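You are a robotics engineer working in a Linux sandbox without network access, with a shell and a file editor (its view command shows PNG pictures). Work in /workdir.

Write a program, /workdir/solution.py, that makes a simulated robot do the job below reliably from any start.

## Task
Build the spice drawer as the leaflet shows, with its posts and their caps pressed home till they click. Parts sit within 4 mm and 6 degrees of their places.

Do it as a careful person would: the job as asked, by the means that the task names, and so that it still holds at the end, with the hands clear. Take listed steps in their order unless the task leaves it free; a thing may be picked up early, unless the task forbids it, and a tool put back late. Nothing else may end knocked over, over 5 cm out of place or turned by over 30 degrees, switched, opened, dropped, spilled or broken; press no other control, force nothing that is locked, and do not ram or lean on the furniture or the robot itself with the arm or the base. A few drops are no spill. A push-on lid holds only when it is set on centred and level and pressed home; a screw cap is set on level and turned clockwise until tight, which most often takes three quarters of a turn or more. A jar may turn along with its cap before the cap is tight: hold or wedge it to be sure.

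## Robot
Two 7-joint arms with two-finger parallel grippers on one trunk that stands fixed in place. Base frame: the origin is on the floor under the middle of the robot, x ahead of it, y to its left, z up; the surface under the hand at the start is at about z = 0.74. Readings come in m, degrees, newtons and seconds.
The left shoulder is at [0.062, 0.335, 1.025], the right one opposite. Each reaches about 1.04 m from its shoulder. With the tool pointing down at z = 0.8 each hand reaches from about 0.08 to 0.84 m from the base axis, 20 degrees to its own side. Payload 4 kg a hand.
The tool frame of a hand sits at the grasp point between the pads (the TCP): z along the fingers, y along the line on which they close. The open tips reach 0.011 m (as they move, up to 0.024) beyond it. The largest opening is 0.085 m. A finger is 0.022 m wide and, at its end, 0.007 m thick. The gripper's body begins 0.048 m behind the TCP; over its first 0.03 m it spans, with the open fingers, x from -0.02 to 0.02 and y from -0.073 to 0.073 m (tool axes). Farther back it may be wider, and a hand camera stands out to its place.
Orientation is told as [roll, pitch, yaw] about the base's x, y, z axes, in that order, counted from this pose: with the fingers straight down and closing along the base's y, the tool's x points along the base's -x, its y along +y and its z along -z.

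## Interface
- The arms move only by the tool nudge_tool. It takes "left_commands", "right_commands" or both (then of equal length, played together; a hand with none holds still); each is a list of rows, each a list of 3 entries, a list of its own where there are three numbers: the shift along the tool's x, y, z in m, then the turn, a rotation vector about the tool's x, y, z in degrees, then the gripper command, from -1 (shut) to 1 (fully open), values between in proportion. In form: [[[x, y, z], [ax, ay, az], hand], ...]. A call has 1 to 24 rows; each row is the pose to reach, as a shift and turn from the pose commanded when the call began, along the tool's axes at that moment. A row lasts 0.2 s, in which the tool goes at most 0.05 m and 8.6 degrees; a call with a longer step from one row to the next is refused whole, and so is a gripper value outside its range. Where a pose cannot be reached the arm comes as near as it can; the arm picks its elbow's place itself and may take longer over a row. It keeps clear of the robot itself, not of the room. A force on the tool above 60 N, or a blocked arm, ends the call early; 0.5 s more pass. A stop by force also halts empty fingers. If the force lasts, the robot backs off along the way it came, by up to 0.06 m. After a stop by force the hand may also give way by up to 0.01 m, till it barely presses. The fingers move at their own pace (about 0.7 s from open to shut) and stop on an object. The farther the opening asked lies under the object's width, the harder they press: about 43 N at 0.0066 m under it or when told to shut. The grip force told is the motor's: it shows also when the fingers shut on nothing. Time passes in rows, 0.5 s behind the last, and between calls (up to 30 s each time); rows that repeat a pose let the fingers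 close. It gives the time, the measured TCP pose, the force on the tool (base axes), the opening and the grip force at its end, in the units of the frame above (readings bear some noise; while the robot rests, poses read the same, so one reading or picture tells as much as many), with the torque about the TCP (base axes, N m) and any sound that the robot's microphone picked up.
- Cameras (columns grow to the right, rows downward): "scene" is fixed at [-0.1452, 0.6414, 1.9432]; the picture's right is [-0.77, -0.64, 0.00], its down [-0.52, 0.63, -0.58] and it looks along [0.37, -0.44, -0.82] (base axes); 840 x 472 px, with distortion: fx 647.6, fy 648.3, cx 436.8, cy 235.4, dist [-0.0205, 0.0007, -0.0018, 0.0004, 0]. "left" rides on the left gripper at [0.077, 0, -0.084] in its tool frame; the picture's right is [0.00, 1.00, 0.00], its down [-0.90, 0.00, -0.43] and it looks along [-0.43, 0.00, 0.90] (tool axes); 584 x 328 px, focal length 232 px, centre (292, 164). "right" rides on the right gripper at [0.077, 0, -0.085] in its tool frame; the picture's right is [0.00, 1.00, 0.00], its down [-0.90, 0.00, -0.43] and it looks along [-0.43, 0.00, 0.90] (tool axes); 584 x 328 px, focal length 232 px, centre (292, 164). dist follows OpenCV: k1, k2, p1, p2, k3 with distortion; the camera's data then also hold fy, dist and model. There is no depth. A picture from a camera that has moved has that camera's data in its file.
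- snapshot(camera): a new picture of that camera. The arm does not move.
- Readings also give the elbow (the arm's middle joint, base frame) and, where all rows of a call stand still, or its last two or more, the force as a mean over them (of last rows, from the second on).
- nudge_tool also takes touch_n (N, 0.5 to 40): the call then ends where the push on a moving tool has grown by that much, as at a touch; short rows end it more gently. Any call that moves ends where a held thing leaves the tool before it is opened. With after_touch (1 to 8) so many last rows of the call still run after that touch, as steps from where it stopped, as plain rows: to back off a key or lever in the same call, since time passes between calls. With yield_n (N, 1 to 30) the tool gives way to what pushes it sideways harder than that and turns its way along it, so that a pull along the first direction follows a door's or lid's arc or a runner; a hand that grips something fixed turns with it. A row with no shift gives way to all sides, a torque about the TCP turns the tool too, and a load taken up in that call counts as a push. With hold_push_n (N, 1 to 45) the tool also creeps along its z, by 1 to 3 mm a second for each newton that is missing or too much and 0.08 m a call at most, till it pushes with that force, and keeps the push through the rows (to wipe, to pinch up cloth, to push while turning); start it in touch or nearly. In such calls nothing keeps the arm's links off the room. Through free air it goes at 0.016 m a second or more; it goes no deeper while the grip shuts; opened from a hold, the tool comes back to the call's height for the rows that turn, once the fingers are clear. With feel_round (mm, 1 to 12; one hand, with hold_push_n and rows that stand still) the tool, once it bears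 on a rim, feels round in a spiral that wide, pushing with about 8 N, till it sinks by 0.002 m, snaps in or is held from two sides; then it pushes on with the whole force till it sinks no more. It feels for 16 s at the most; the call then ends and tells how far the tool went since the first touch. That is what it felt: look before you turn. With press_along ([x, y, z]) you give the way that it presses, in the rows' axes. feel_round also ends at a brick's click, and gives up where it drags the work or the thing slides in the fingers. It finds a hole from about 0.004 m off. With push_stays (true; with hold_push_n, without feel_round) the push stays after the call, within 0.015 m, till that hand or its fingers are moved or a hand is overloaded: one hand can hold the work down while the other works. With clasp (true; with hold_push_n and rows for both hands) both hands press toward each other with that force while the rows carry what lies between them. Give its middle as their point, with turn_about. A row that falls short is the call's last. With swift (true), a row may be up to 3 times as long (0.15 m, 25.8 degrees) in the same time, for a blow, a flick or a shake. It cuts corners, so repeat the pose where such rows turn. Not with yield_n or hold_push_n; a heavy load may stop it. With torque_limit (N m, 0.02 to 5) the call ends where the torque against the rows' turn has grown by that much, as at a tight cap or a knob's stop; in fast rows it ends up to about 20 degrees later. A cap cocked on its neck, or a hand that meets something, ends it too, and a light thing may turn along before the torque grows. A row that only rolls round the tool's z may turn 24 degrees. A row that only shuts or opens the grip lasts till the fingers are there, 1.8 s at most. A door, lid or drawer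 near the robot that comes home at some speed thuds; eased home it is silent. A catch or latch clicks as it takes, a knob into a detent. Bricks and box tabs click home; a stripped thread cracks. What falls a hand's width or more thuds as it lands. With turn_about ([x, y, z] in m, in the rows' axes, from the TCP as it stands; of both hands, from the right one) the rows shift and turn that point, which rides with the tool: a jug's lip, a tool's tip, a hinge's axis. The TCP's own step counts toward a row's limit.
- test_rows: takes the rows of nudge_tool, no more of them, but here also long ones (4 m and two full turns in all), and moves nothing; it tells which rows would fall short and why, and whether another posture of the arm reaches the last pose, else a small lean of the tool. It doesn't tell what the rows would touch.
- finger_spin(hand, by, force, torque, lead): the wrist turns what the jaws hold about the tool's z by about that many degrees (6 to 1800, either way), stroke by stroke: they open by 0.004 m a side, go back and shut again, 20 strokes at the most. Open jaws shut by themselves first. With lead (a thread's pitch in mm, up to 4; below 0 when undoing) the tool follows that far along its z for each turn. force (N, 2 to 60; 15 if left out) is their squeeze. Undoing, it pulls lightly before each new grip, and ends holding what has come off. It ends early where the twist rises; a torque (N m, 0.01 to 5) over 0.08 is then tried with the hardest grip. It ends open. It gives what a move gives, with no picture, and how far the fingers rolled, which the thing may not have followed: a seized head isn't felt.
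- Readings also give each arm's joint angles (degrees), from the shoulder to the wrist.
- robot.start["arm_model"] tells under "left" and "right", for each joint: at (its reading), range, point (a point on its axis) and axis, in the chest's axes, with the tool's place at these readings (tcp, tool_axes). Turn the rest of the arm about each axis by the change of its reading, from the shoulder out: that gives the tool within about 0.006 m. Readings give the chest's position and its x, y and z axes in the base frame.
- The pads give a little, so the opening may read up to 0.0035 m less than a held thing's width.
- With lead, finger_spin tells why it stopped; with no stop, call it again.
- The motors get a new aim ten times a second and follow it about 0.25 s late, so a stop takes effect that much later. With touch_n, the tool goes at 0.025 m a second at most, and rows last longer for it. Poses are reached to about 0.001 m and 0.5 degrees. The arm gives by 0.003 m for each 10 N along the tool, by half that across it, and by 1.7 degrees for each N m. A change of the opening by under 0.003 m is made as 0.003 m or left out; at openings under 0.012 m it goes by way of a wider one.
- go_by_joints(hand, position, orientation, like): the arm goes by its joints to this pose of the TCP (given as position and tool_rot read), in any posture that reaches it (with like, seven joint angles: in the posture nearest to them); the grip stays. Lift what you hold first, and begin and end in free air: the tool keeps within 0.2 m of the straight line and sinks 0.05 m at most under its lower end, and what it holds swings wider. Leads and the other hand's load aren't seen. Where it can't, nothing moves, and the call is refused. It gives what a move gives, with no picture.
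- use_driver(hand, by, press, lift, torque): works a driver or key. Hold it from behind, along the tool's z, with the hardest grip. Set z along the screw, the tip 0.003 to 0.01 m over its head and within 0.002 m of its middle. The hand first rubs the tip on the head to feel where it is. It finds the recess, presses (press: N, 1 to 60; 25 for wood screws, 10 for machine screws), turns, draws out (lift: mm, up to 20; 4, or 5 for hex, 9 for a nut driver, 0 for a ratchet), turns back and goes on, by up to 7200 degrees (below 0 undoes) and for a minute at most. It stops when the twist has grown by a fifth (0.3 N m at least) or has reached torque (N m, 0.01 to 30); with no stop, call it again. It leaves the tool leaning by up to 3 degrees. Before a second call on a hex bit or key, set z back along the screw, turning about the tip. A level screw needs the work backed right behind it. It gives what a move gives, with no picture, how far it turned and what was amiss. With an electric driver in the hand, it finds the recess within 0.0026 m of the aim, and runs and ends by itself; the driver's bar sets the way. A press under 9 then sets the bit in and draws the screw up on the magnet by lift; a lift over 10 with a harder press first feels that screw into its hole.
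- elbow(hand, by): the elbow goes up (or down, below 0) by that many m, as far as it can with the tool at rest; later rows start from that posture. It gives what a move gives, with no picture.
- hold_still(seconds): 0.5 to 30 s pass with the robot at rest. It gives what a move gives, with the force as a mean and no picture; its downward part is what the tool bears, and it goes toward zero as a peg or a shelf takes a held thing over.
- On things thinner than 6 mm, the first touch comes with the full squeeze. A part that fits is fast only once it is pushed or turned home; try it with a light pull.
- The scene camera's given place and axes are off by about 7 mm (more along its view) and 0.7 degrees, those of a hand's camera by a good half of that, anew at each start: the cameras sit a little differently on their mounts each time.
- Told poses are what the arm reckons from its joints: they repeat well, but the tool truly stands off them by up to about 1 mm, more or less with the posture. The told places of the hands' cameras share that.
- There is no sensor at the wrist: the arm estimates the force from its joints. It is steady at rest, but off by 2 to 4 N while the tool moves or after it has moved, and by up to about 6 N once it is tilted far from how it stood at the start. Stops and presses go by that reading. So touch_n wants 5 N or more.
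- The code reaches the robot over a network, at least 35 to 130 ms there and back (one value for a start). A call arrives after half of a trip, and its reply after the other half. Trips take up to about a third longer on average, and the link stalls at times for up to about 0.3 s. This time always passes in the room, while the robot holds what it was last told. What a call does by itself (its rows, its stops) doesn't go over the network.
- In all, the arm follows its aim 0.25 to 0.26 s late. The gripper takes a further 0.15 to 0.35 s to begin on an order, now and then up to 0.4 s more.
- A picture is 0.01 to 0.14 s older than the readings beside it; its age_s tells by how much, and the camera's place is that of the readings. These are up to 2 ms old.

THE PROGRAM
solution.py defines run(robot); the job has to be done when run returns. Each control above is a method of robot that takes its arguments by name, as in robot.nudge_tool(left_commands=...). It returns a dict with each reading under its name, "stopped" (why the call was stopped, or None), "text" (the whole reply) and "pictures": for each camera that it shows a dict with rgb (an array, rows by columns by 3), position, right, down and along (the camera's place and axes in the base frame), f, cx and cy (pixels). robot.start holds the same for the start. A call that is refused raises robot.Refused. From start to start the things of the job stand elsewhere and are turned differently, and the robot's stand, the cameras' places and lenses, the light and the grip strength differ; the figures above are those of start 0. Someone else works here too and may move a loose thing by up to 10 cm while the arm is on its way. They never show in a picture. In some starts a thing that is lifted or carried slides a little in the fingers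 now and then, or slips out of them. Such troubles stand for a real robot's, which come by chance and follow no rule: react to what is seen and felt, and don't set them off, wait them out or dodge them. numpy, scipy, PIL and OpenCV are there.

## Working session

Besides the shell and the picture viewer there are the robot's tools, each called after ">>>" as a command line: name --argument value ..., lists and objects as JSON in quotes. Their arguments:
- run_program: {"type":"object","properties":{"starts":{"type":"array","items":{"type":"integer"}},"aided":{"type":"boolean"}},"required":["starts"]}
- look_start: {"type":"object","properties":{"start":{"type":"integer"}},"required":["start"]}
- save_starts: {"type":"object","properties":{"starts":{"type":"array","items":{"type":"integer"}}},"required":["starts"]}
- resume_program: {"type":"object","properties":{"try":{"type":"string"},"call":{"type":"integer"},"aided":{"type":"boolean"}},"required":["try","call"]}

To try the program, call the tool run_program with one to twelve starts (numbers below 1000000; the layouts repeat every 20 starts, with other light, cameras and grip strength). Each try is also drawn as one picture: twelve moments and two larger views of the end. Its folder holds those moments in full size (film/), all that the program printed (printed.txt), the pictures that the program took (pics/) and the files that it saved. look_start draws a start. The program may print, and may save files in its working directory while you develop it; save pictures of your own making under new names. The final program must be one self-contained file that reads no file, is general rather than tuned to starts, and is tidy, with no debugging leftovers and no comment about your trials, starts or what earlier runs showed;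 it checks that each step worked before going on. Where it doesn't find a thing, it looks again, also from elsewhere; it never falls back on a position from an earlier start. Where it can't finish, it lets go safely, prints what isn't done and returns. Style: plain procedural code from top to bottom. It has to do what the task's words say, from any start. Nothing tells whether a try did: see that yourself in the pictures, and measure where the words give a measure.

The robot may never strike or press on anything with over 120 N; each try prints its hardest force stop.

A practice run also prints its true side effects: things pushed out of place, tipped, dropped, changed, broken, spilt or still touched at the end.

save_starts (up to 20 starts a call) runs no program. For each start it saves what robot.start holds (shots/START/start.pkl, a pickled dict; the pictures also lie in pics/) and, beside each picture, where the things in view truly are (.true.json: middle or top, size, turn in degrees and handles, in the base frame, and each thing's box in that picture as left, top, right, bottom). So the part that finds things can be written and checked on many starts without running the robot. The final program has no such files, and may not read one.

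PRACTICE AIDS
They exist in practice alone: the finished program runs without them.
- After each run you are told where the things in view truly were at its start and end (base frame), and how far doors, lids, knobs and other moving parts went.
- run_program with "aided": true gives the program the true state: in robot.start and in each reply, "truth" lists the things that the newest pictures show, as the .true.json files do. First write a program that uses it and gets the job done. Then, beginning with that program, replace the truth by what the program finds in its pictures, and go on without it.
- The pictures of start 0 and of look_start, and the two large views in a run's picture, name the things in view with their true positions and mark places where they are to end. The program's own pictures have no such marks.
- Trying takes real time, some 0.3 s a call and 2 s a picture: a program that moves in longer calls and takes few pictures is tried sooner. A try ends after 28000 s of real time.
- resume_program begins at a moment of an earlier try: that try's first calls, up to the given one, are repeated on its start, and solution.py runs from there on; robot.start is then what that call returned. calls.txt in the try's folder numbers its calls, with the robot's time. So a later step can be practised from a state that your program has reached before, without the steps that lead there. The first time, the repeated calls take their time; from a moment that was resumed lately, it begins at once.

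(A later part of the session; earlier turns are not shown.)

View /workdir/v/sc0.png

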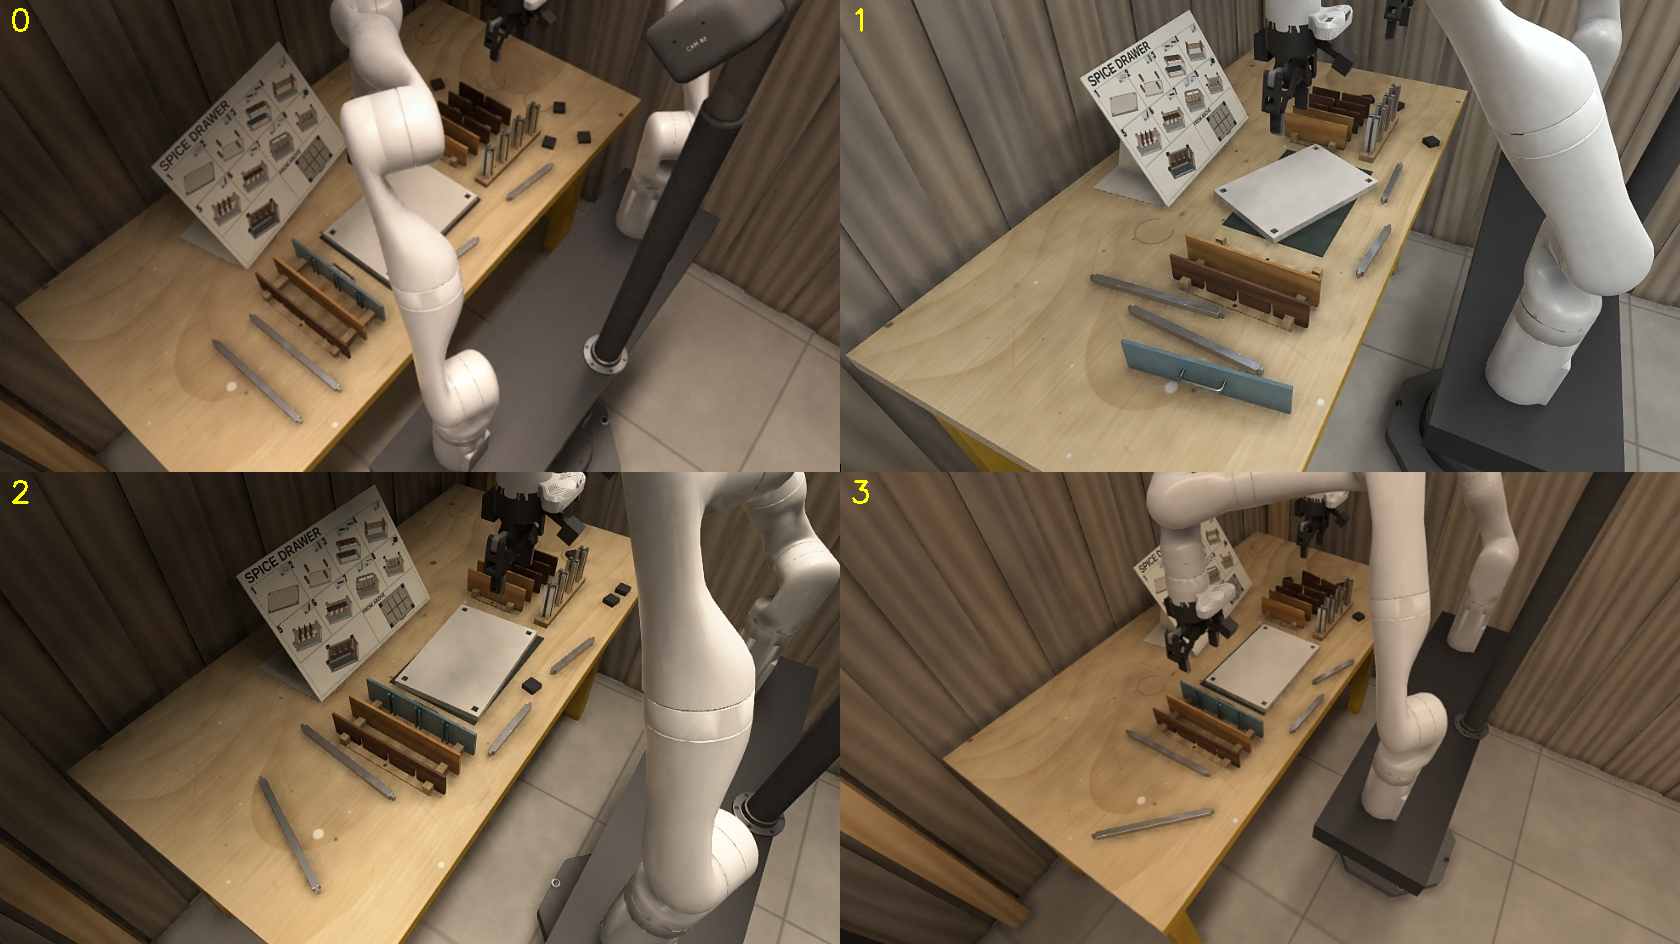

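View /workdir/v/sc1.png

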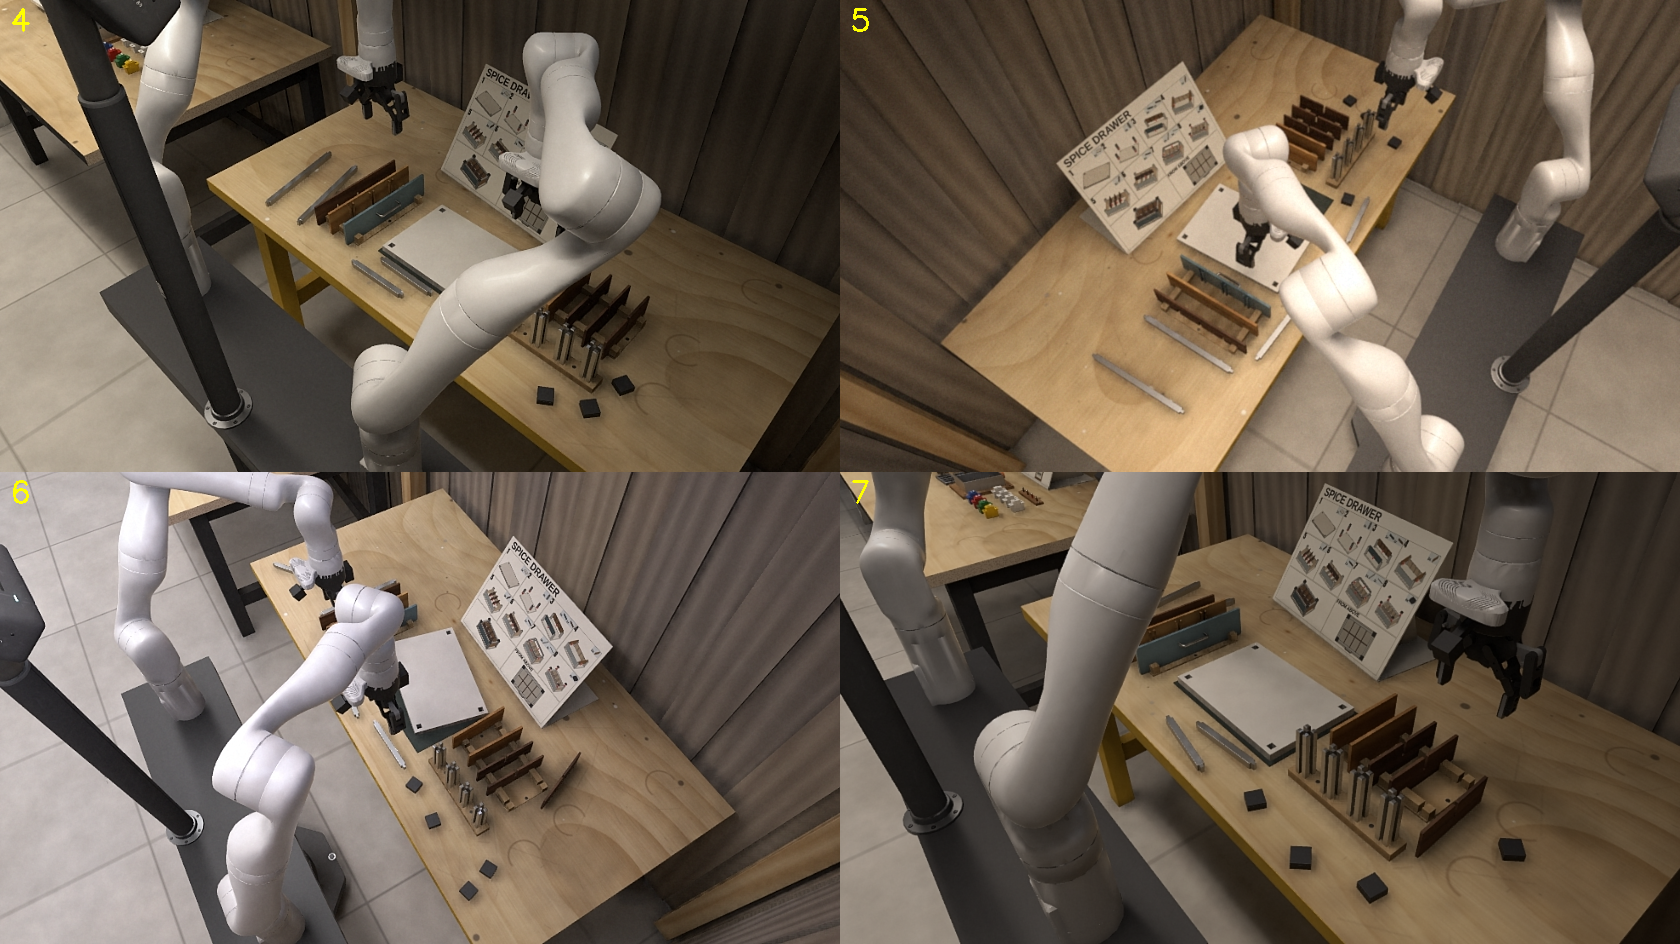

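View /workdir/v/sc2.png

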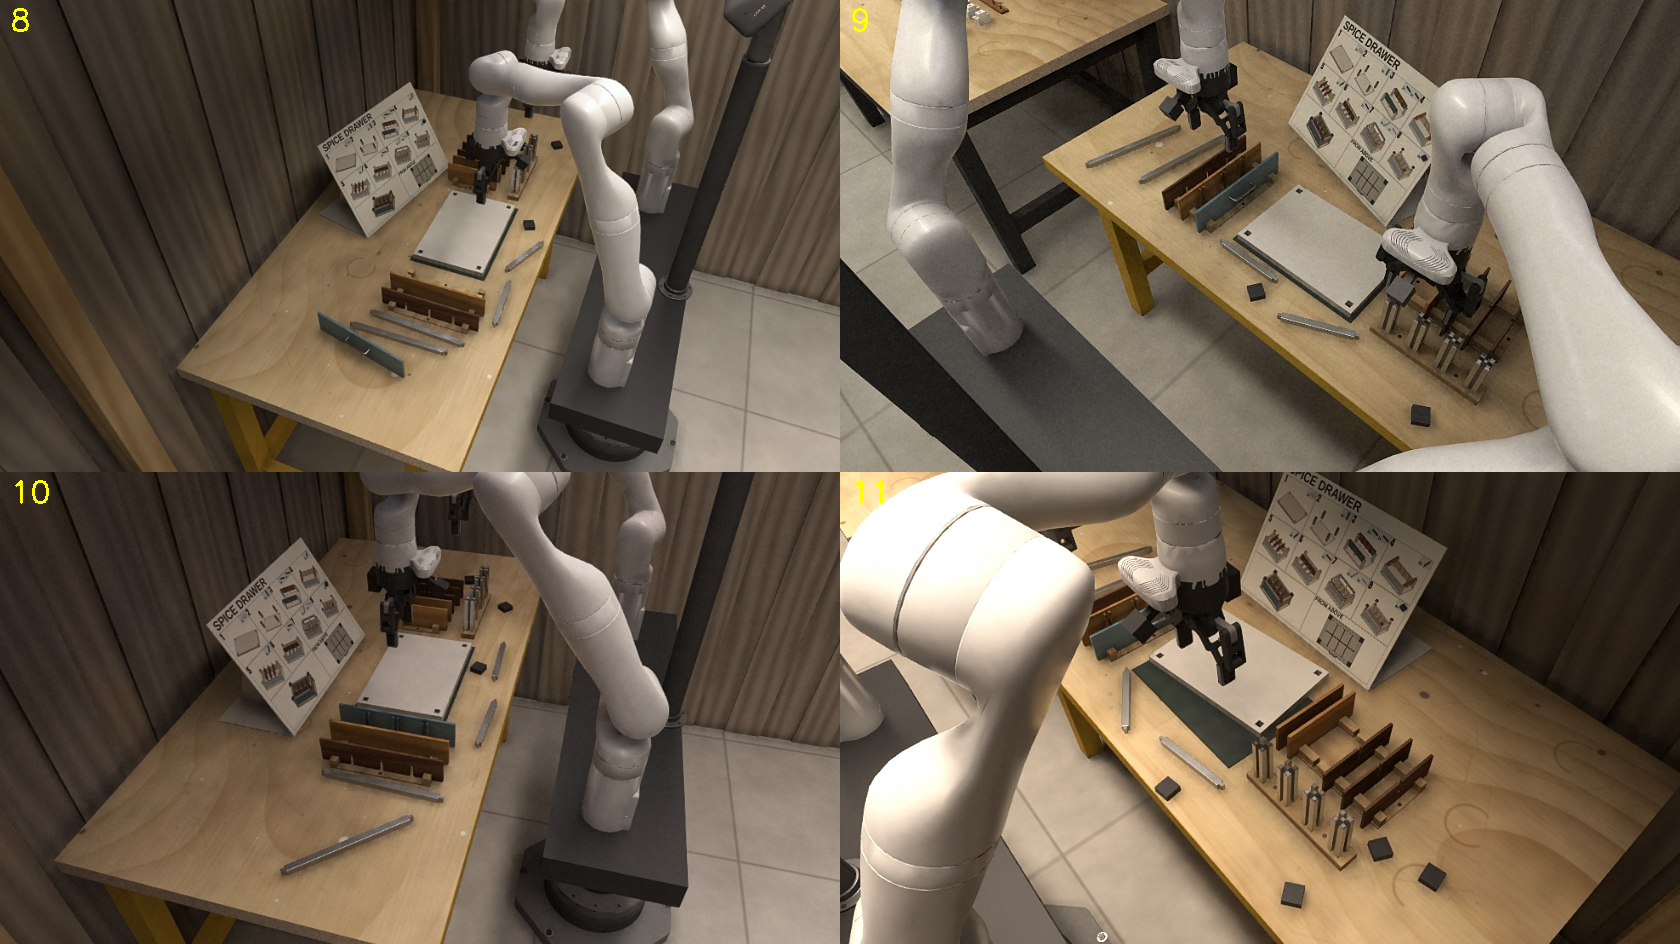

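View /workdir/v/sc3.png

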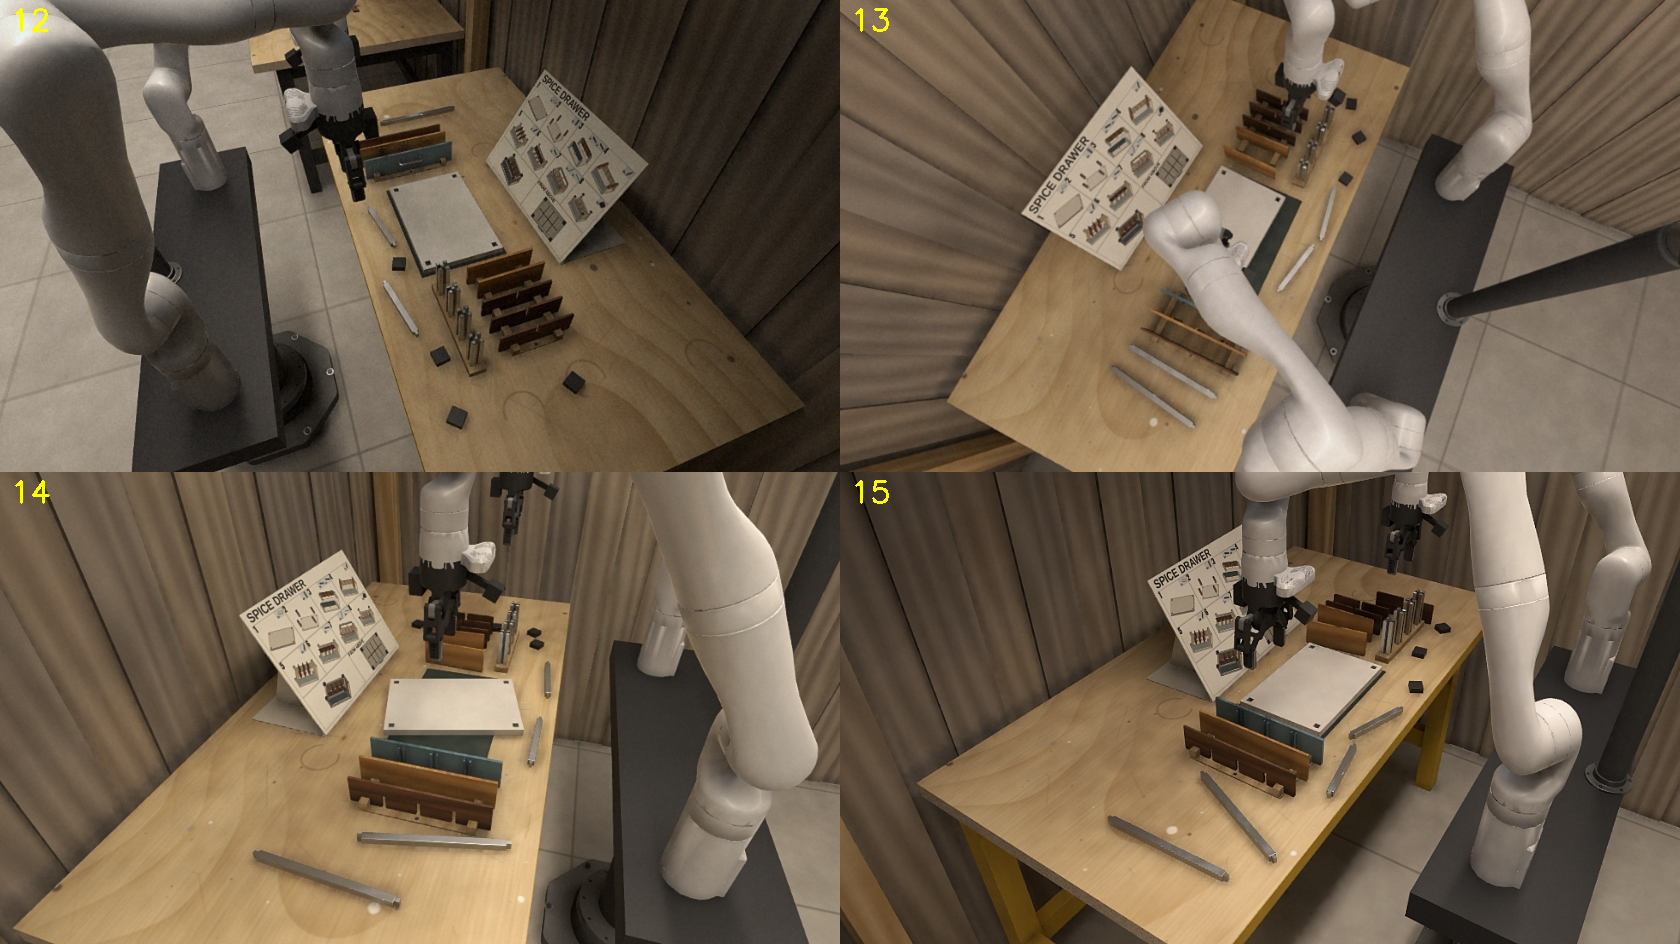

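View /workdir/v/sc4.png

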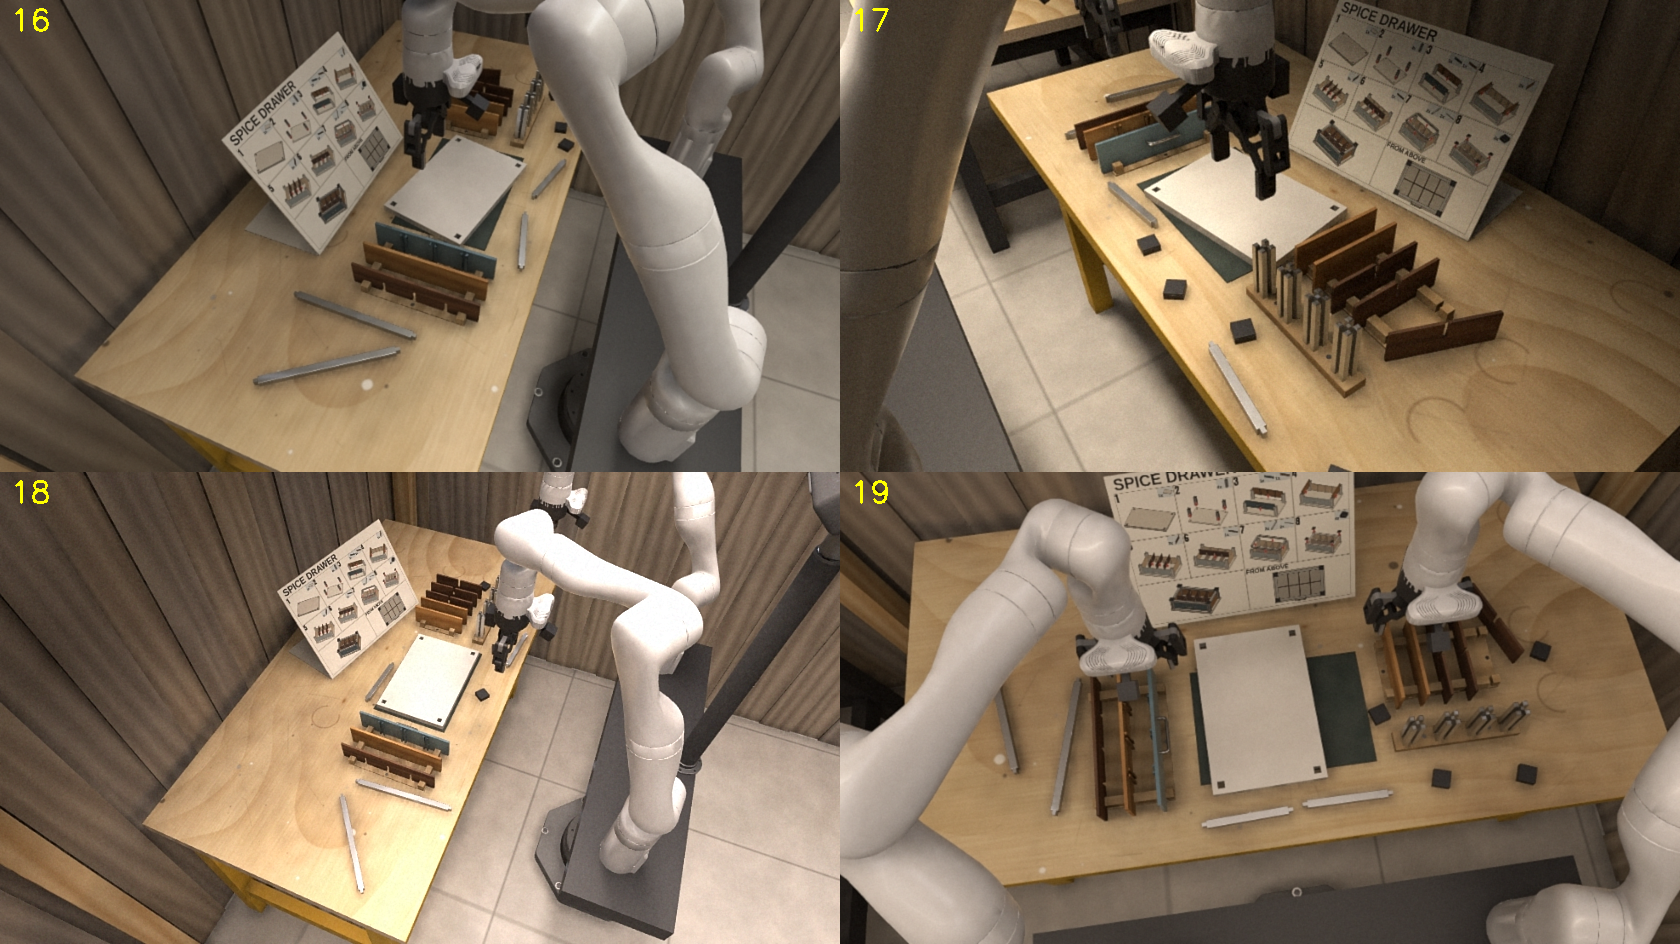

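```bash
cd /workdir; python3 -c "
import json
for i in range(20):
    seen={}
    for c in ['scene','left','right']:
        d=json.load(open(f'shots/{i}/pics/000_{c}.true.json'))
        for t in d['things']:
            seen[(t['name'],tuple(t['centre']))]=t
    ab={'corner post':'P','drawer back':'B','drawer bottom':'BOT','drawer front':'F','drawer side':'S','long divider':'LD','long rail':'LR','short divider':'SD','short rail':'SR'}
    print(i, ' '.join('%s(%d,%d,%d|%d%s)'%(ab.get(t['name'],t['name']),*[round(1000*c) for c in t['centre']],t['yaw'],'' if not t['tilt'] else ' T%d'%t['tilt']) for k,t in sorted(seen.items())))
"
```

```text
0 P(405,-340,796|-90) P(405,-280,796|-90) P(405,-220,796|-90) B(465,278,777|-180) BOT(485,0,751|-90) F(465,218,777|0) S(545,-260,777|0) S(545,-215,777|0) LD(465,330,773|0) LR(430,392,747|0) LR(444,482,747|179) SD(545,-395,773|0) SD(545,-350,773|0) SD(545,-305,773|0) SR(315,-273,747|82) SR(323,17,747|-99)
1 P(455,-290,796|-90) P(455,-230,796|-90) P(455,-170,796|-90) B(515,328,777|-180) BOT(553,40,751|-115) F(474,556,773|-172) S(595,-210,777|0) S(595,-165,777|0) LD(515,380,773|0) LR(541,483,747|-3) LR(649,433,747|-174) SD(595,-345,773|0) SD(595,-300,773|0) SD(595,-255,773|0) SR(341,153,747|-95) SR(372,-81,747|-89)
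2 P(505,-390,796|-90) P(505,-330,796|-90) P(505,-270,796|-90) B(565,228,777|-180) BOT(585,-46,751|-86) F(565,168,777|0) S(645,-310,777|0) S(645,-265,777|0) LD(565,280,773|0) LR(619,498,747|-23) LR(633,327,747|-6) SD(645,-445,773|0) SD(645,-400,773|0) SD(645,-355,773|0) SR(393,-188,747|-102) SR(408,80,747|-92)
3 P(455,-240,796|-90) P(455,-180,796|-90) P(455,-120,796|-90) B(515,378,777|-180) BOT(527,99,751|-90) F(515,318,777|0) S(595,-160,777|0) S(595,-115,777|0) LD(515,430,773|0) LR(456,648,747|46) LR(560,491,747|-177) SD(571,-332,769|-10) SD(595,-250,773|0) SD(595,-205,773|0) SR(329,194,747|-94) SR(342,15,747|-112)
4 P(455,-390,796|-90) P(455,-330,796|-90) P(455,-270,796|-90) B(515,228,777|-180) BOT(535,-50,751|-90) F(515,168,777|0) S(587,-310,777|0) S(588,-233,773|1) LD(515,280,773|0) LR(469,462,747|-168) LR(478,353,747|16) SD(595,-445,773|0) SD(595,-400,773|0) SD(595,-355,773|0) SR(359,41,747|-88) SR(409,-1,747|90)
5 P(555,-390,796|-90) P(555,-330,796|-90) P(555,-270,796|-90) B(615,228,777|-180) BOT(659,16,751|2) F(615,168,777|0) S(695,-310,777|0) S(695,-265,777|0) LD(615,280,773|0) LR(615,335,747|0) LR(655,472,747|1) SD(695,-445,773|0) SD(695,-400,773|0) SD(695,-355,773|0) SR(439,-182,747|-83) SR(451,202,747|-94)
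6 P(555,-290,796|-90) P(555,-230,796|-90) P(555,-170,796|-90) B(615,328,777|-180) BOT(679,61,751|77) F(615,267,777|0) S(690,-141,773|3) S(695,-210,777|0) LD(615,380,773|0) LR(538,594,747|-54) LR(632,435,747|1) SD(695,-300,773|0) SD(695,-255,773|0) SD(787,-368,769|21) SR(450,139,747|83) SR(474,-53,747|-89)
7 P(455,-440,796|-90) P(455,-380,796|-90) P(455,-320,796|-90) B(515,178,777|-180) BOT(535,-100,751|-90) F(515,117,777|0) S(595,-360,777|0) S(595,-315,777|0) LD(515,230,773|0) LR(580,372,747|10) LR(594,273,747|-6) SD(554,-541,769|3) SD(595,-450,773|0) SD(595,-405,773|0) SR(342,-119,747|-99) SR(396,-170,747|-85)
8 P(455,-340,796|-90) P(455,-280,796|-90) P(455,-220,796|-90) B(515,278,777|-180) BOT(537,-2,751|-90) F(629,502,773|167) S(595,-260,777|0) S(595,-215,777|0) LD(515,330,773|0) LR(530,380,747|-3) LR(560,426,747|1) SD(595,-395,773|0) SD(595,-350,773|0) SD(595,-305,773|0) SR(349,35,747|-114) SR(356,222,747|-87)
9 P(555,-340,796|-90) P(555,-280,796|-90) P(555,-220,796|-90) B(615,278,777|-180) BOT(635,0,751|-90) F(615,218,777|0) S(695,-260,777|0) S(699,-186,773|-2) LD(615,330,773|0) LR(575,553,747|-13) LR(628,426,747|-8) SD(695,-395,773|0) SD(695,-350,773|0) SD(695,-305,773|0) SR(475,-118,747|-65) SR(502,91,747|-90)
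10 P(455,-340,796|-90) P(455,-280,796|-90) P(455,-220,796|-90) B(515,278,777|-180) BOT(535,0,751|-90) F(515,218,777|0) S(595,-260,777|0) S(595,-215,777|0) LD(515,330,773|0) LR(500,375,747|-2) LR(509,529,747|-136) SD(595,-395,773|0) SD(595,-350,773|0) SD(600,-305,773|-1) SR(335,134,747|87) SR(352,-107,747|92)
11 P(555,-390,796|-90) P(555,-330,796|-90) P(555,-270,796|-90) B(615,228,777|-180) BOT(688,-31,751|-82) F(615,168,777|0) S(695,-265,777|0) S(695,-235,773|0) LD(615,280,773|0) LR(654,362,747|-4) LR(656,461,747|167) SD(695,-445,773|0) SD(695,-400,773|0) SD(695,-355,773|0) SR(473,43,747|-122) SR(481,-159,747|-82)
12 P(555,-390,796|-90) P(555,-330,796|-90) P(555,-270,796|-90) B(615,228,777|-180) BOT(635,-50,751|-90) F(615,167,777|0) S(695,-265,777|0) S(702,-310,777|0) LD(615,280,773|0) LR(623,330,747|2) LR(722,427,747|1) SD(695,-445,773|0) SD(695,-400,773|0) SD(695,-355,773|0) SR(453,-276,747|101) SR(477,-21,747|-80)
13 P(455,-290,796|-90) P(455,-230,796|-90) P(455,-170,796|-90) B(515,328,777|-180) BOT(581,51,751|87) F(515,268,777|0) S(595,-210,777|0) S(601,-142,773|-2) LD(515,380,773|0) LR(538,443,747|-4) LR(556,517,747|-8) SD(595,-345,773|0) SD(595,-300,773|0) SD(595,-255,773|0) SR(346,-103,747|-81) SR(364,74,747|-103)
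14 P(455,-340,796|-90) P(455,-280,796|-90) P(455,-220,796|-90) B(515,278,777|-180) BOT(537,-3,751|16) F(515,218,777|0) S(580,-188,773|-4) S(595,-260,777|0) LD(515,330,773|0) LR(472,383,747|12) LR(618,498,747|176) SD(595,-395,773|0) SD(595,-350,773|0) SD(595,-305,773|0) SR(332,-185,747|95) SR(335,70,747|-91)
15 P(505,-290,796|-90) P(505,-230,796|-90) P(505,-170,796|-90) B(565,328,777|-180) BOT(585,50,751|-90) F(565,267,777|0) S(631,-136,773|8) S(645,-210,777|0) LD(565,380,773|0) LR(498,480,747|-23) LR(553,610,747|2) SD(557,-390,769|3) SD(645,-300,773|0) SD(645,-255,773|0) SR(393,268,747|100) SR(403,92,747|71)
16 P(455,-440,796|-90) P(455,-380,796|-90) P(455,-320,796|-90) B(515,178,777|-180) BOT(543,-95,751|-103) F(515,118,777|0) S(595,-360,777|0) S(595,-315,777|0) LD(515,230,773|0) LR(603,416,747|35) LR(610,306,747|0) SD(595,-450,773|0) SD(595,-405,773|0) SD(654,-517,769|13) SR(349,-203,747|74) SR(357,7,747|-78)
17 P(555,-290,796|-90) P(555,-230,796|-90) P(555,-170,796|-90) B(615,328,777|-180) BOT(652,37,751|102) F(615,268,777|0) S(695,-210,777|0) S(695,-165,777|0) LD(615,380,773|0) LR(606,449,747|3) LR(738,527,747|-6) SD(695,-300,773|0) SD(695,-255,773|0) SD(696,-391,769|-22) SR(431,-282,747|83) SR(490,152,747|-84)
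18 P(605,-340,796|-90) P(605,-280,796|-90) P(605,-220,796|-90) B(665,278,777|-180) BOT(685,0,751|-90) F(665,218,777|0) S(745,-260,777|0) S(745,-215,777|0) LD(665,330,773|0) LR(599,382,747|-176) LR(663,542,747|129) SD(744,-394,773|0) SD(745,-350,773|0) SD(745,-305,773|0) SR(480,-212,747|85) SR(818,66,747|86)
19 P(405,-340,796|-90) P(405,-280,796|-90) P(405,-220,796|-90) B(465,278,777|-180) BOT(505,39,751|-179) F(465,218,777|0) S(545,-260,777|0) S(545,-215,777|0) LD(465,330,773|0) LR(483,393,747|-12) LR(569,513,747|12) SD(545,-350,773|0) SD(545,-305,773|0) SD(604,-424,769|21) SR(305,84,747|-88) SR(313,-94,747|-90)
```

```bash
cd /workdir; cat > tools.py <<'EOF'
import json, numpy as np, cv2
def cam(path):
    d=json.load(open(path.replace('.png','.json')))
    d['rgb']=cv2.imread(path)[:,:,::-1]
    return d
def ray(c,u,v):
    K=np.array([[c['f'],0,c['cx']],[0,c.get('fy',c['f']),c['cy']],[0,0,1]])
    p=cv2.undistortPoints(np.array([[[u,v]]],float),K,np.array(c.get('dist',[0,0,0,0,0]),float))[0,0]
    return p[0]*np.array(c['right'])+p[1]*np.array(c['down'])+np.array(c['along'])
def onz(c,u,v,z):
    r=ray(c,u,v); p=np.array(c['position'])
    return p+r*(z-p[2])/r[2]
def ony(c,u,v,y):
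    r=ray(c,u,v); p=np.array(c['position'])
    return p+r*(y-p[1])/r[1]
EOF
python3 -c "
from tools import *
c=cam('shots/0/pics/000_scene.png')
a=onz(c,247,268,0.745); print(a, ony(c,152,168,a[1]))
c=cam('shots/0/pics/000_left.png')
print(onz(c,217,246,0.745),onz(c,440,212,0.745))
c=cam('shots/19/pics/000_scene.png')
print(onz(c,300,154,0.745),onz(c,514,124,0.745))
c=cam('shots/17/pics/000_scene.png')
print(onz(c,448,160,0.745),onz(c,630,238,0.745))
for p in [(449,0),]: pass
c=cam('shots/12/pics/000_scene.png')
print(onz(c,487,162,0.745),onz(c,559,262,0.745))
"

```

```text
[0.65774823 0.32197807 0.745     ] [0.91780107 0.32197807 0.88636373]
[ 0.75203637 -0.09073597  0.745     ] [0.66146707 0.36435558 0.745     ]
[0.70852041 0.2421866  0.745     ] [ 0.71902795 -0.18566325  0.745     ]
[0.81857536 0.11263383 0.745     ] [ 0.9261144  -0.25936888  0.745     ]
[0.84302781 0.13229803 0.745     ] [ 0.85339533 -0.27501236  0.745     ]
```

```bash
cd /workdir; cat > lib0.py <<'EOF'
import numpy as np, pickle, time
from scipy.spatial.transform import Rotation as Rot
R0 = np.diag([-1.0, 1.0, -1.0])
class S: pass
def rpy(r,p,y): return Rot.from_euler('xyz',[r,p,y],degrees=True).as_matrix() @ R0
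def init(robot):
    S.robot=robot; S.last=robot.start
    S.cmd={h:(np.array(robot.start[h+'_position']), rpy(*robot.start[h+'_tool_rot'])) for h in ('left','right')}
    S.grip={'left':1.0,'right':1.0}
def meas(h): return np.array(S.last[h+'_position']), rpy(*S.last[h+'_tool_rot'])
def move(h,p,R=None,grip=None,step=0.045,hold=0,**kw):
    p0,Ra=S.cmd[h]
    R=Ra if R is None else R
    g=S.grip[h] if grip is None else grip
    p=np.array(p,float)
    rv=Rot.from_matrix(Ra.T@R).as_rotvec()
    n=max(1,int(np.ceil(max(np.linalg.norm(p-p0)/step,np.degrees(np.linalg.norm(rv))/8))))
    poses=[(p0+(p-p0)*k/n, Ra@Rot.from_rotvec(rv*k/n).as_matrix()) for k in range(1,n+1)]+[(p,R)]*hold
    while poses:
        ch,poses=poses[:24],poses[24:]
        pc,Rc=S.cmd[h]
        rows=[[(Rc.T@(q-pc)).tolist(),Rot.from_matrix(Rc.T@Q).as_rotvec(degrees=True).tolist(),g] for q,Q in ch]
        S.last=S.robot.nudge_tool(**{h+'_commands':rows},**kw)
        S.grip[h]=g
        if S.last['stopped']:
            print('STOP',S.last['stopped']); S.cmd[h]=meas(h); return S.last
        S.cmd[h]=ch[-1]
    return S.last
def snap(h,name):
    r=S.robot.snapshot(camera=h)
    pickle.dump(r['pictures'][h],open(name+'.pkl','wb'))
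    return r
EOF
cat > ex1.py <<'EOF'
def run(robot):
    init(robot)
    h='left'
    CAM=np.array([0.077,0,-0.084])
    move('right',[0.35,-0.45,1.06])
    bl=np.array([0.7085,0.242,0.745]); br=np.array([0.719,-0.186,0.745])
    up=np.array([np.cos(np.radians(60)),0,np.sin(np.radians(60))]); n=np.array([-up[2],0,up[0]])
    R=rpy(0,-30,0)
    t=time.time()
    first=True
    for u,v,d in [(0.5,0.15,0.30),(0.25,0.22,0.17),(0.75,0.22,0.17),(0.75,0.11,0.19),(0.25,0.11,0.19)]:
        c=bl+(br-bl)*u+up*v+n*d
        r=move(h,c-R@CAM,R)
        if first: print(r['text']); print(r.keys(), r['pictures'].keys(), r['left_position'], r['left_tool_rot'])
        r=robot.snapshot(camera=h)
        if first: print(r['text']); print(r.keys(), r['pictures'].keys())
        first=False
EOF
cat lib0.py ex1.py > solution.py
```

```text
(no output)
```

>>> run_program --starts '[19]' --aided true

```text
start 19: the program ran to its end; ended at 12 s after 11 calls; force stops 0; side effects: none; picture: runs/003_start19/film.png
truly, at the start (base frame, m): drawer bottom middle [0.505, 0.039, 0.751], turned -179.0 degrees; drawer front middle [0.465, 0.218, 0.777], turned 0.0 degrees; drawer back middle [0.465, 0.278, 0.777], turned -180.0 degrees; drawer side middle [0.545, -0.215, 0.777], turned 0.0 degrees; long rail middle [0.483, 0.393, 0.747], turned -12.0 degrees; short rail middle [0.305, 0.084, 0.747], turned -88.0 degrees; drawer side middle [0.545, -0.26, 0.777], turned 0.0 degrees; long rail middle [0.569, 0.513, 0.747], turned 12.0 degrees; short rail middle [0.313, -0.094, 0.747], turned -90.0 degrees; short divider middle [0.545, -0.305, 0.773], turned 0.0 degrees; short divider middle [0.545, -0.35, 0.773], turned 0.0 degrees; short divider middle [0.604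, -0.424, 0.769], turned 21.0 degrees; long divider middle [0.465, 0.33, 0.773], turned 0.0 degrees; corner post middle [0.405, -0.22, 0.796], turned -90.0 degrees; corner post middle [0.405, -0.28, 0.796], turned -90.0 degrees; corner post middle [0.405, -0.34, 0.796], turned -90.0 degrees
truly, at the end (base frame, m): drawer bottom middle [0.505, 0.039, 0.751], turned -179.0 degrees; drawer front middle [0.465, 0.218, 0.777], turned 0.0 degrees; drawer back middle [0.465, 0.278, 0.777], turned -180.0 degrees; drawer side middle [0.545, -0.215, 0.777], turned 0.0 degrees; long rail middle [0.483, 0.393, 0.747], turned -12.0 degrees; short rail middle [0.305, 0.084, 0.747], turned -88.0 degrees; drawer side middle [0.545, -0.26, 0.777], turned 0.0 degrees; long rail middle [0.569, 0.513, 0.747], turned 12.0 degrees; short rail middle [0.313, -0.094, 0.747], turned -90.0 degrees; short divider middle [0.545, -0.305, 0.773], turned 0.0 degrees; short divider middle [0.545, -0.35, 0.773], turned 0.0 degrees; short divider middle [0.604, -0.424, 0.769], turned 21.0 degrees; long divider middle [0.465, 0.33, 0.773], turned 0.0 degrees; corner post middle [0.405, -0.22, 0.796], turned -90.0 degrees; corner post middle [0.405, -0.28, 0.796], turned -90.0 degrees; corner post middle [0.405, -0.34, 0.796], turned -90.0 degrees
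time: 3.9
left_position: [0.6378, 0.0283, 0.9906]
left_tool_rot: [0.0, -29.7, 0.3]
left_force: [0.1, -1.9, 0.5]
left_moment: [-0.07, 0.03, 0.04]
left_gripper_width: 0.0852
left_finger_force: 0.0
left_joint angles: [19.5, 36.2, -27.8, 78.1, 45.0, 52.7, 117.3]
left_elbow: [0.2939, 0.2539, 1.3659]
right_position: [0.3494, -0.45, 1.0604]
right_tool_rot: [-0.1, 0.0, 0.1]
right_force: [-0.3, 0.9, 0.1]
right_moment: [-0.08, -0.05, 0.03]
right_gripper_width: 0.0852
right_finger_force: 0.1
right_joint angles: [-92.9, 22.1, -93.5, 101.2, 22.4, 80.9, 175.4]
right_elbow: [0.0399, -0.4811, 1.417]
left joints allow a turn about the tool's z of: [70.0, -360.0]
chest position: [-0.0, 0.0002, 1.0249]
chest axes: [[1.0, 0.0, 0.0], [0.0, 1.0, -0.0001], [0.0, 0.0001, 1.0]]
dict_keys(['stopped', 'text', 'time', 'left_position', 'left_tool_rot', 'left_force', 'left_moment', 'left_gripper_width', 'left_finger_force', 'left_joint angles', 'left_elbow', 'right_position', 'right_tool_rot', 'right_force', 'right_moment', 'right_gripper_width', 'right_finger_force', 'right_joint angles', 'right_elbow', "left joints allow a turn about the tool's z of", 'chest position', 'chest axes', 'truth', 'pictures']) dict_keys([]) [0.6378, 0.0283, 0.9906] [0.0, -29.7, 0.3]
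taken
dict_keys(['stopped', 'text', 'taken', 'truth', 'pictures']) dict_keys(['left'])
```

```bash
cd /workdir; ls runs/003_start19 runs/003_start19/pics; cat runs/003_start19/calls.txt | cut -c1-200; python3 -c "
import cv2,glob,numpy as np
fs=sorted(glob.glob('runs/003_start19/pics/*left.png'))
print(fs)
ims=[cv2.resize(cv2.imread(f),None,fx=1.6,fy=1.6,interpolation=cv2.INTER_CUBIC) for f in fs[-4:]]
cv2.imwrite('v/a.png',np.vstack([np.hstack(ims[:2]),np.hstack(ims[2:])]))
"
```

```text
runs/003_start19:
calls.txt
film
film.png
pics
printed.txt
solution.py

runs/003_start19/pics:
000_left.json
000_left.png
000_right.json
000_right.png
000_scene.json
000_scene.png
003_left.json
003_left.png
006_left.json
006_left.png
008_left.json
008_left.png
010_left.json
010_left.png
013_left.json
013_left.png
1 2.3 s nudge_tool
2 3.9 s nudge_tool
3 4.0 s snapshot
4 5.6 s nudge_tool
5 5.7 s snapshot
6 7.9 s nudge_tool
7 8.0 s snapshot
8 9.8 s nudge_tool
9 9.9 s snapshot
10 11.5 s nudge_tool
11 11.6 s snapshot
['runs/003_start19/pics/000_left.png', 'runs/003_start19/pics/003_left.png', 'runs/003_start19/pics/006_left.png', 'runs/003_start19/pics/008_left.png', 'runs/003_start19/pics/010_left.png', 'runs/003_start19/pics/013_left.png']
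```

View /workdir/v/a.png

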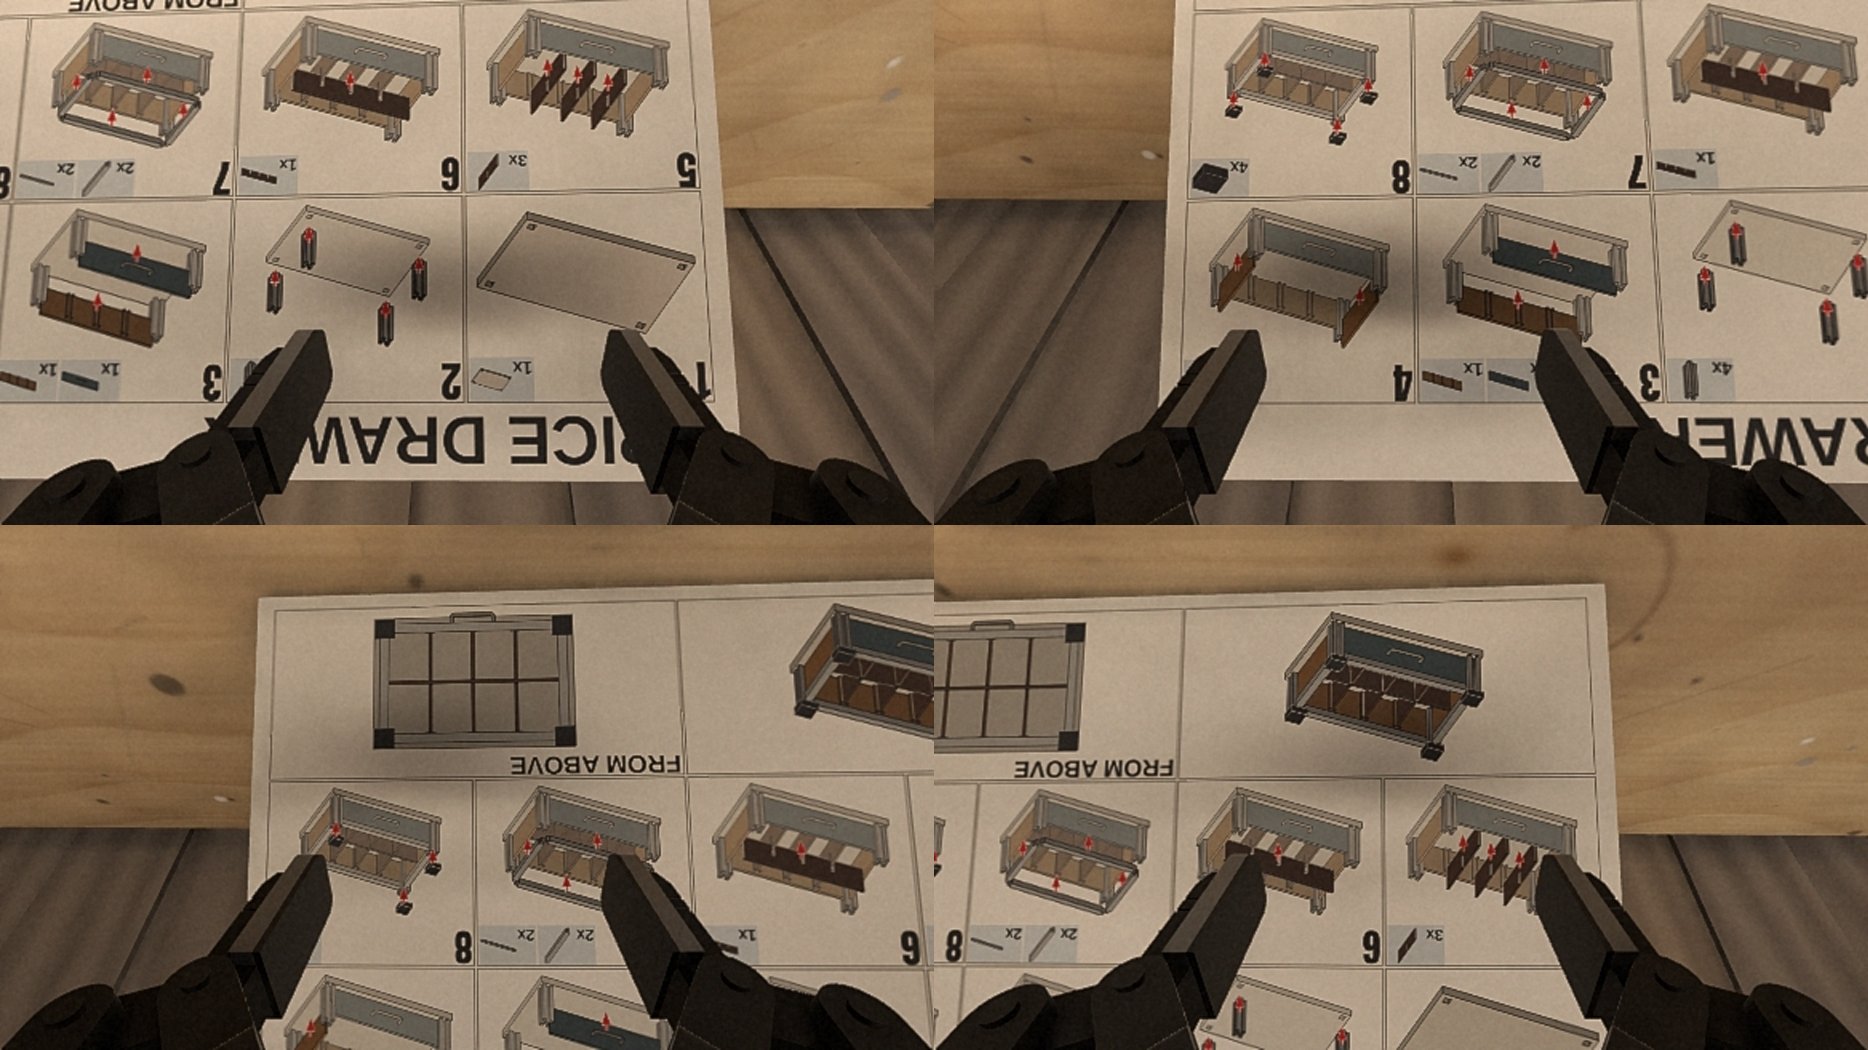

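```bash
cd /workdir; cat >> lib0.py <<'EOF'
CAM=np.array([0.077,0,-0.084])
ALONG=np.array([-0.4309,0,0.9024])
def lookat(h,target,d,R):
    c=np.array(target)-R@ALONG*d
    return c-R@CAM
EOF
cat > ex1.py <<'EOF'
def run(robot):
    init(robot)
    h='right'
    move('left',[0.4,0.35,1.0])
    def view(h,p,R):
        r=move(h,p,R); robot.snapshot(camera=h); print(h,p,r[h+'_position'],r[h+'_tool_rot'],r[h+'_joint angles'], r.get(h+" joints allow a turn about the tool's z of"))
    R=rpy(0,0,0)
    view(h,[0.44,-0.25,0.88],R)
    view(h,[0.37,-0.25,0.885],R)
    view(h,[0.32,-0.25,0.83],rpy(0,-25,0))
    move(h,[0.32,-0.25,0.9],R)
    view(h,[0.56,-0.28,0.86],R)
    view(h,[0.545,-0.13,0.85],rpy(0,0,-90))
    view(h,[0.545,-0.17,0.86],rpy(0,-20,-90))
    view(h,[0.42,-0.13,0.79+0.1],R)
    view(h,[0.42,-0.11,0.79],R)
    view(h,[0.33,-0.0,0.785],R)
    move(h,[0.33,-0.0,0.95],R)
    move(h,[0.33,-0.3,0.95],R)
    h='left'
    view(h,[0.465,0.35,0.87],rpy(0,0,-90))
    view(h,[0.465,0.22,0.86],rpy(0,0,-90))
    view(h,[0.465,0.22,0.86],rpy(0,0,0))
    view(h,[0.465,0.22,0.86],rpy(0,0,90))
EOF
cat lib0.py ex1.py > solution.py
cat > mont.py <<'EOF'
import cv2,glob,numpy as np,sys
def mont(fs,out,cols=2,s=1.5,rot=False,gamma=1.0):
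    ims=[]
    for f in fs:
        im=cv2.imread(f)
        if rot: im=im[::-1,::-1]
        im=cv2.resize(im,None,fx=s,fy=s,interpolation=cv2.INTER_CUBIC)
        if gamma!=1: im=(255*(im/255.)**gamma).astype(np.uint8)
        cv2.putText(im,f.split('/')[-1][:-4],(5,18),0,0.6,(0,255,255),1)
        ims.append(im)
    H=max(i.shape[0] for i in ims);W=max(i.shape[1] for i in ims)
    ims=[np.pad(i,((0,H-i.shape[0]),(0,W-i.shape[1]),(0,0))) for i in ims]
    while len(ims)%cols: ims.append(ims[0]*0)
    cv2.imwrite(out,np.vstack([np.hstack(ims[k:k+cols]) for k in range(0,len(ims),cols)]))
def pics(run,cam=''):
    d=sorted(glob.glob(f'runs/{run}*'))[0]
    return [f for f in sorted(glob.glob(d+f'/pics/*{cam}.png')) if not f.split('/')[-1].startswith('000_')]
EOF
```

```text
(no output)
```

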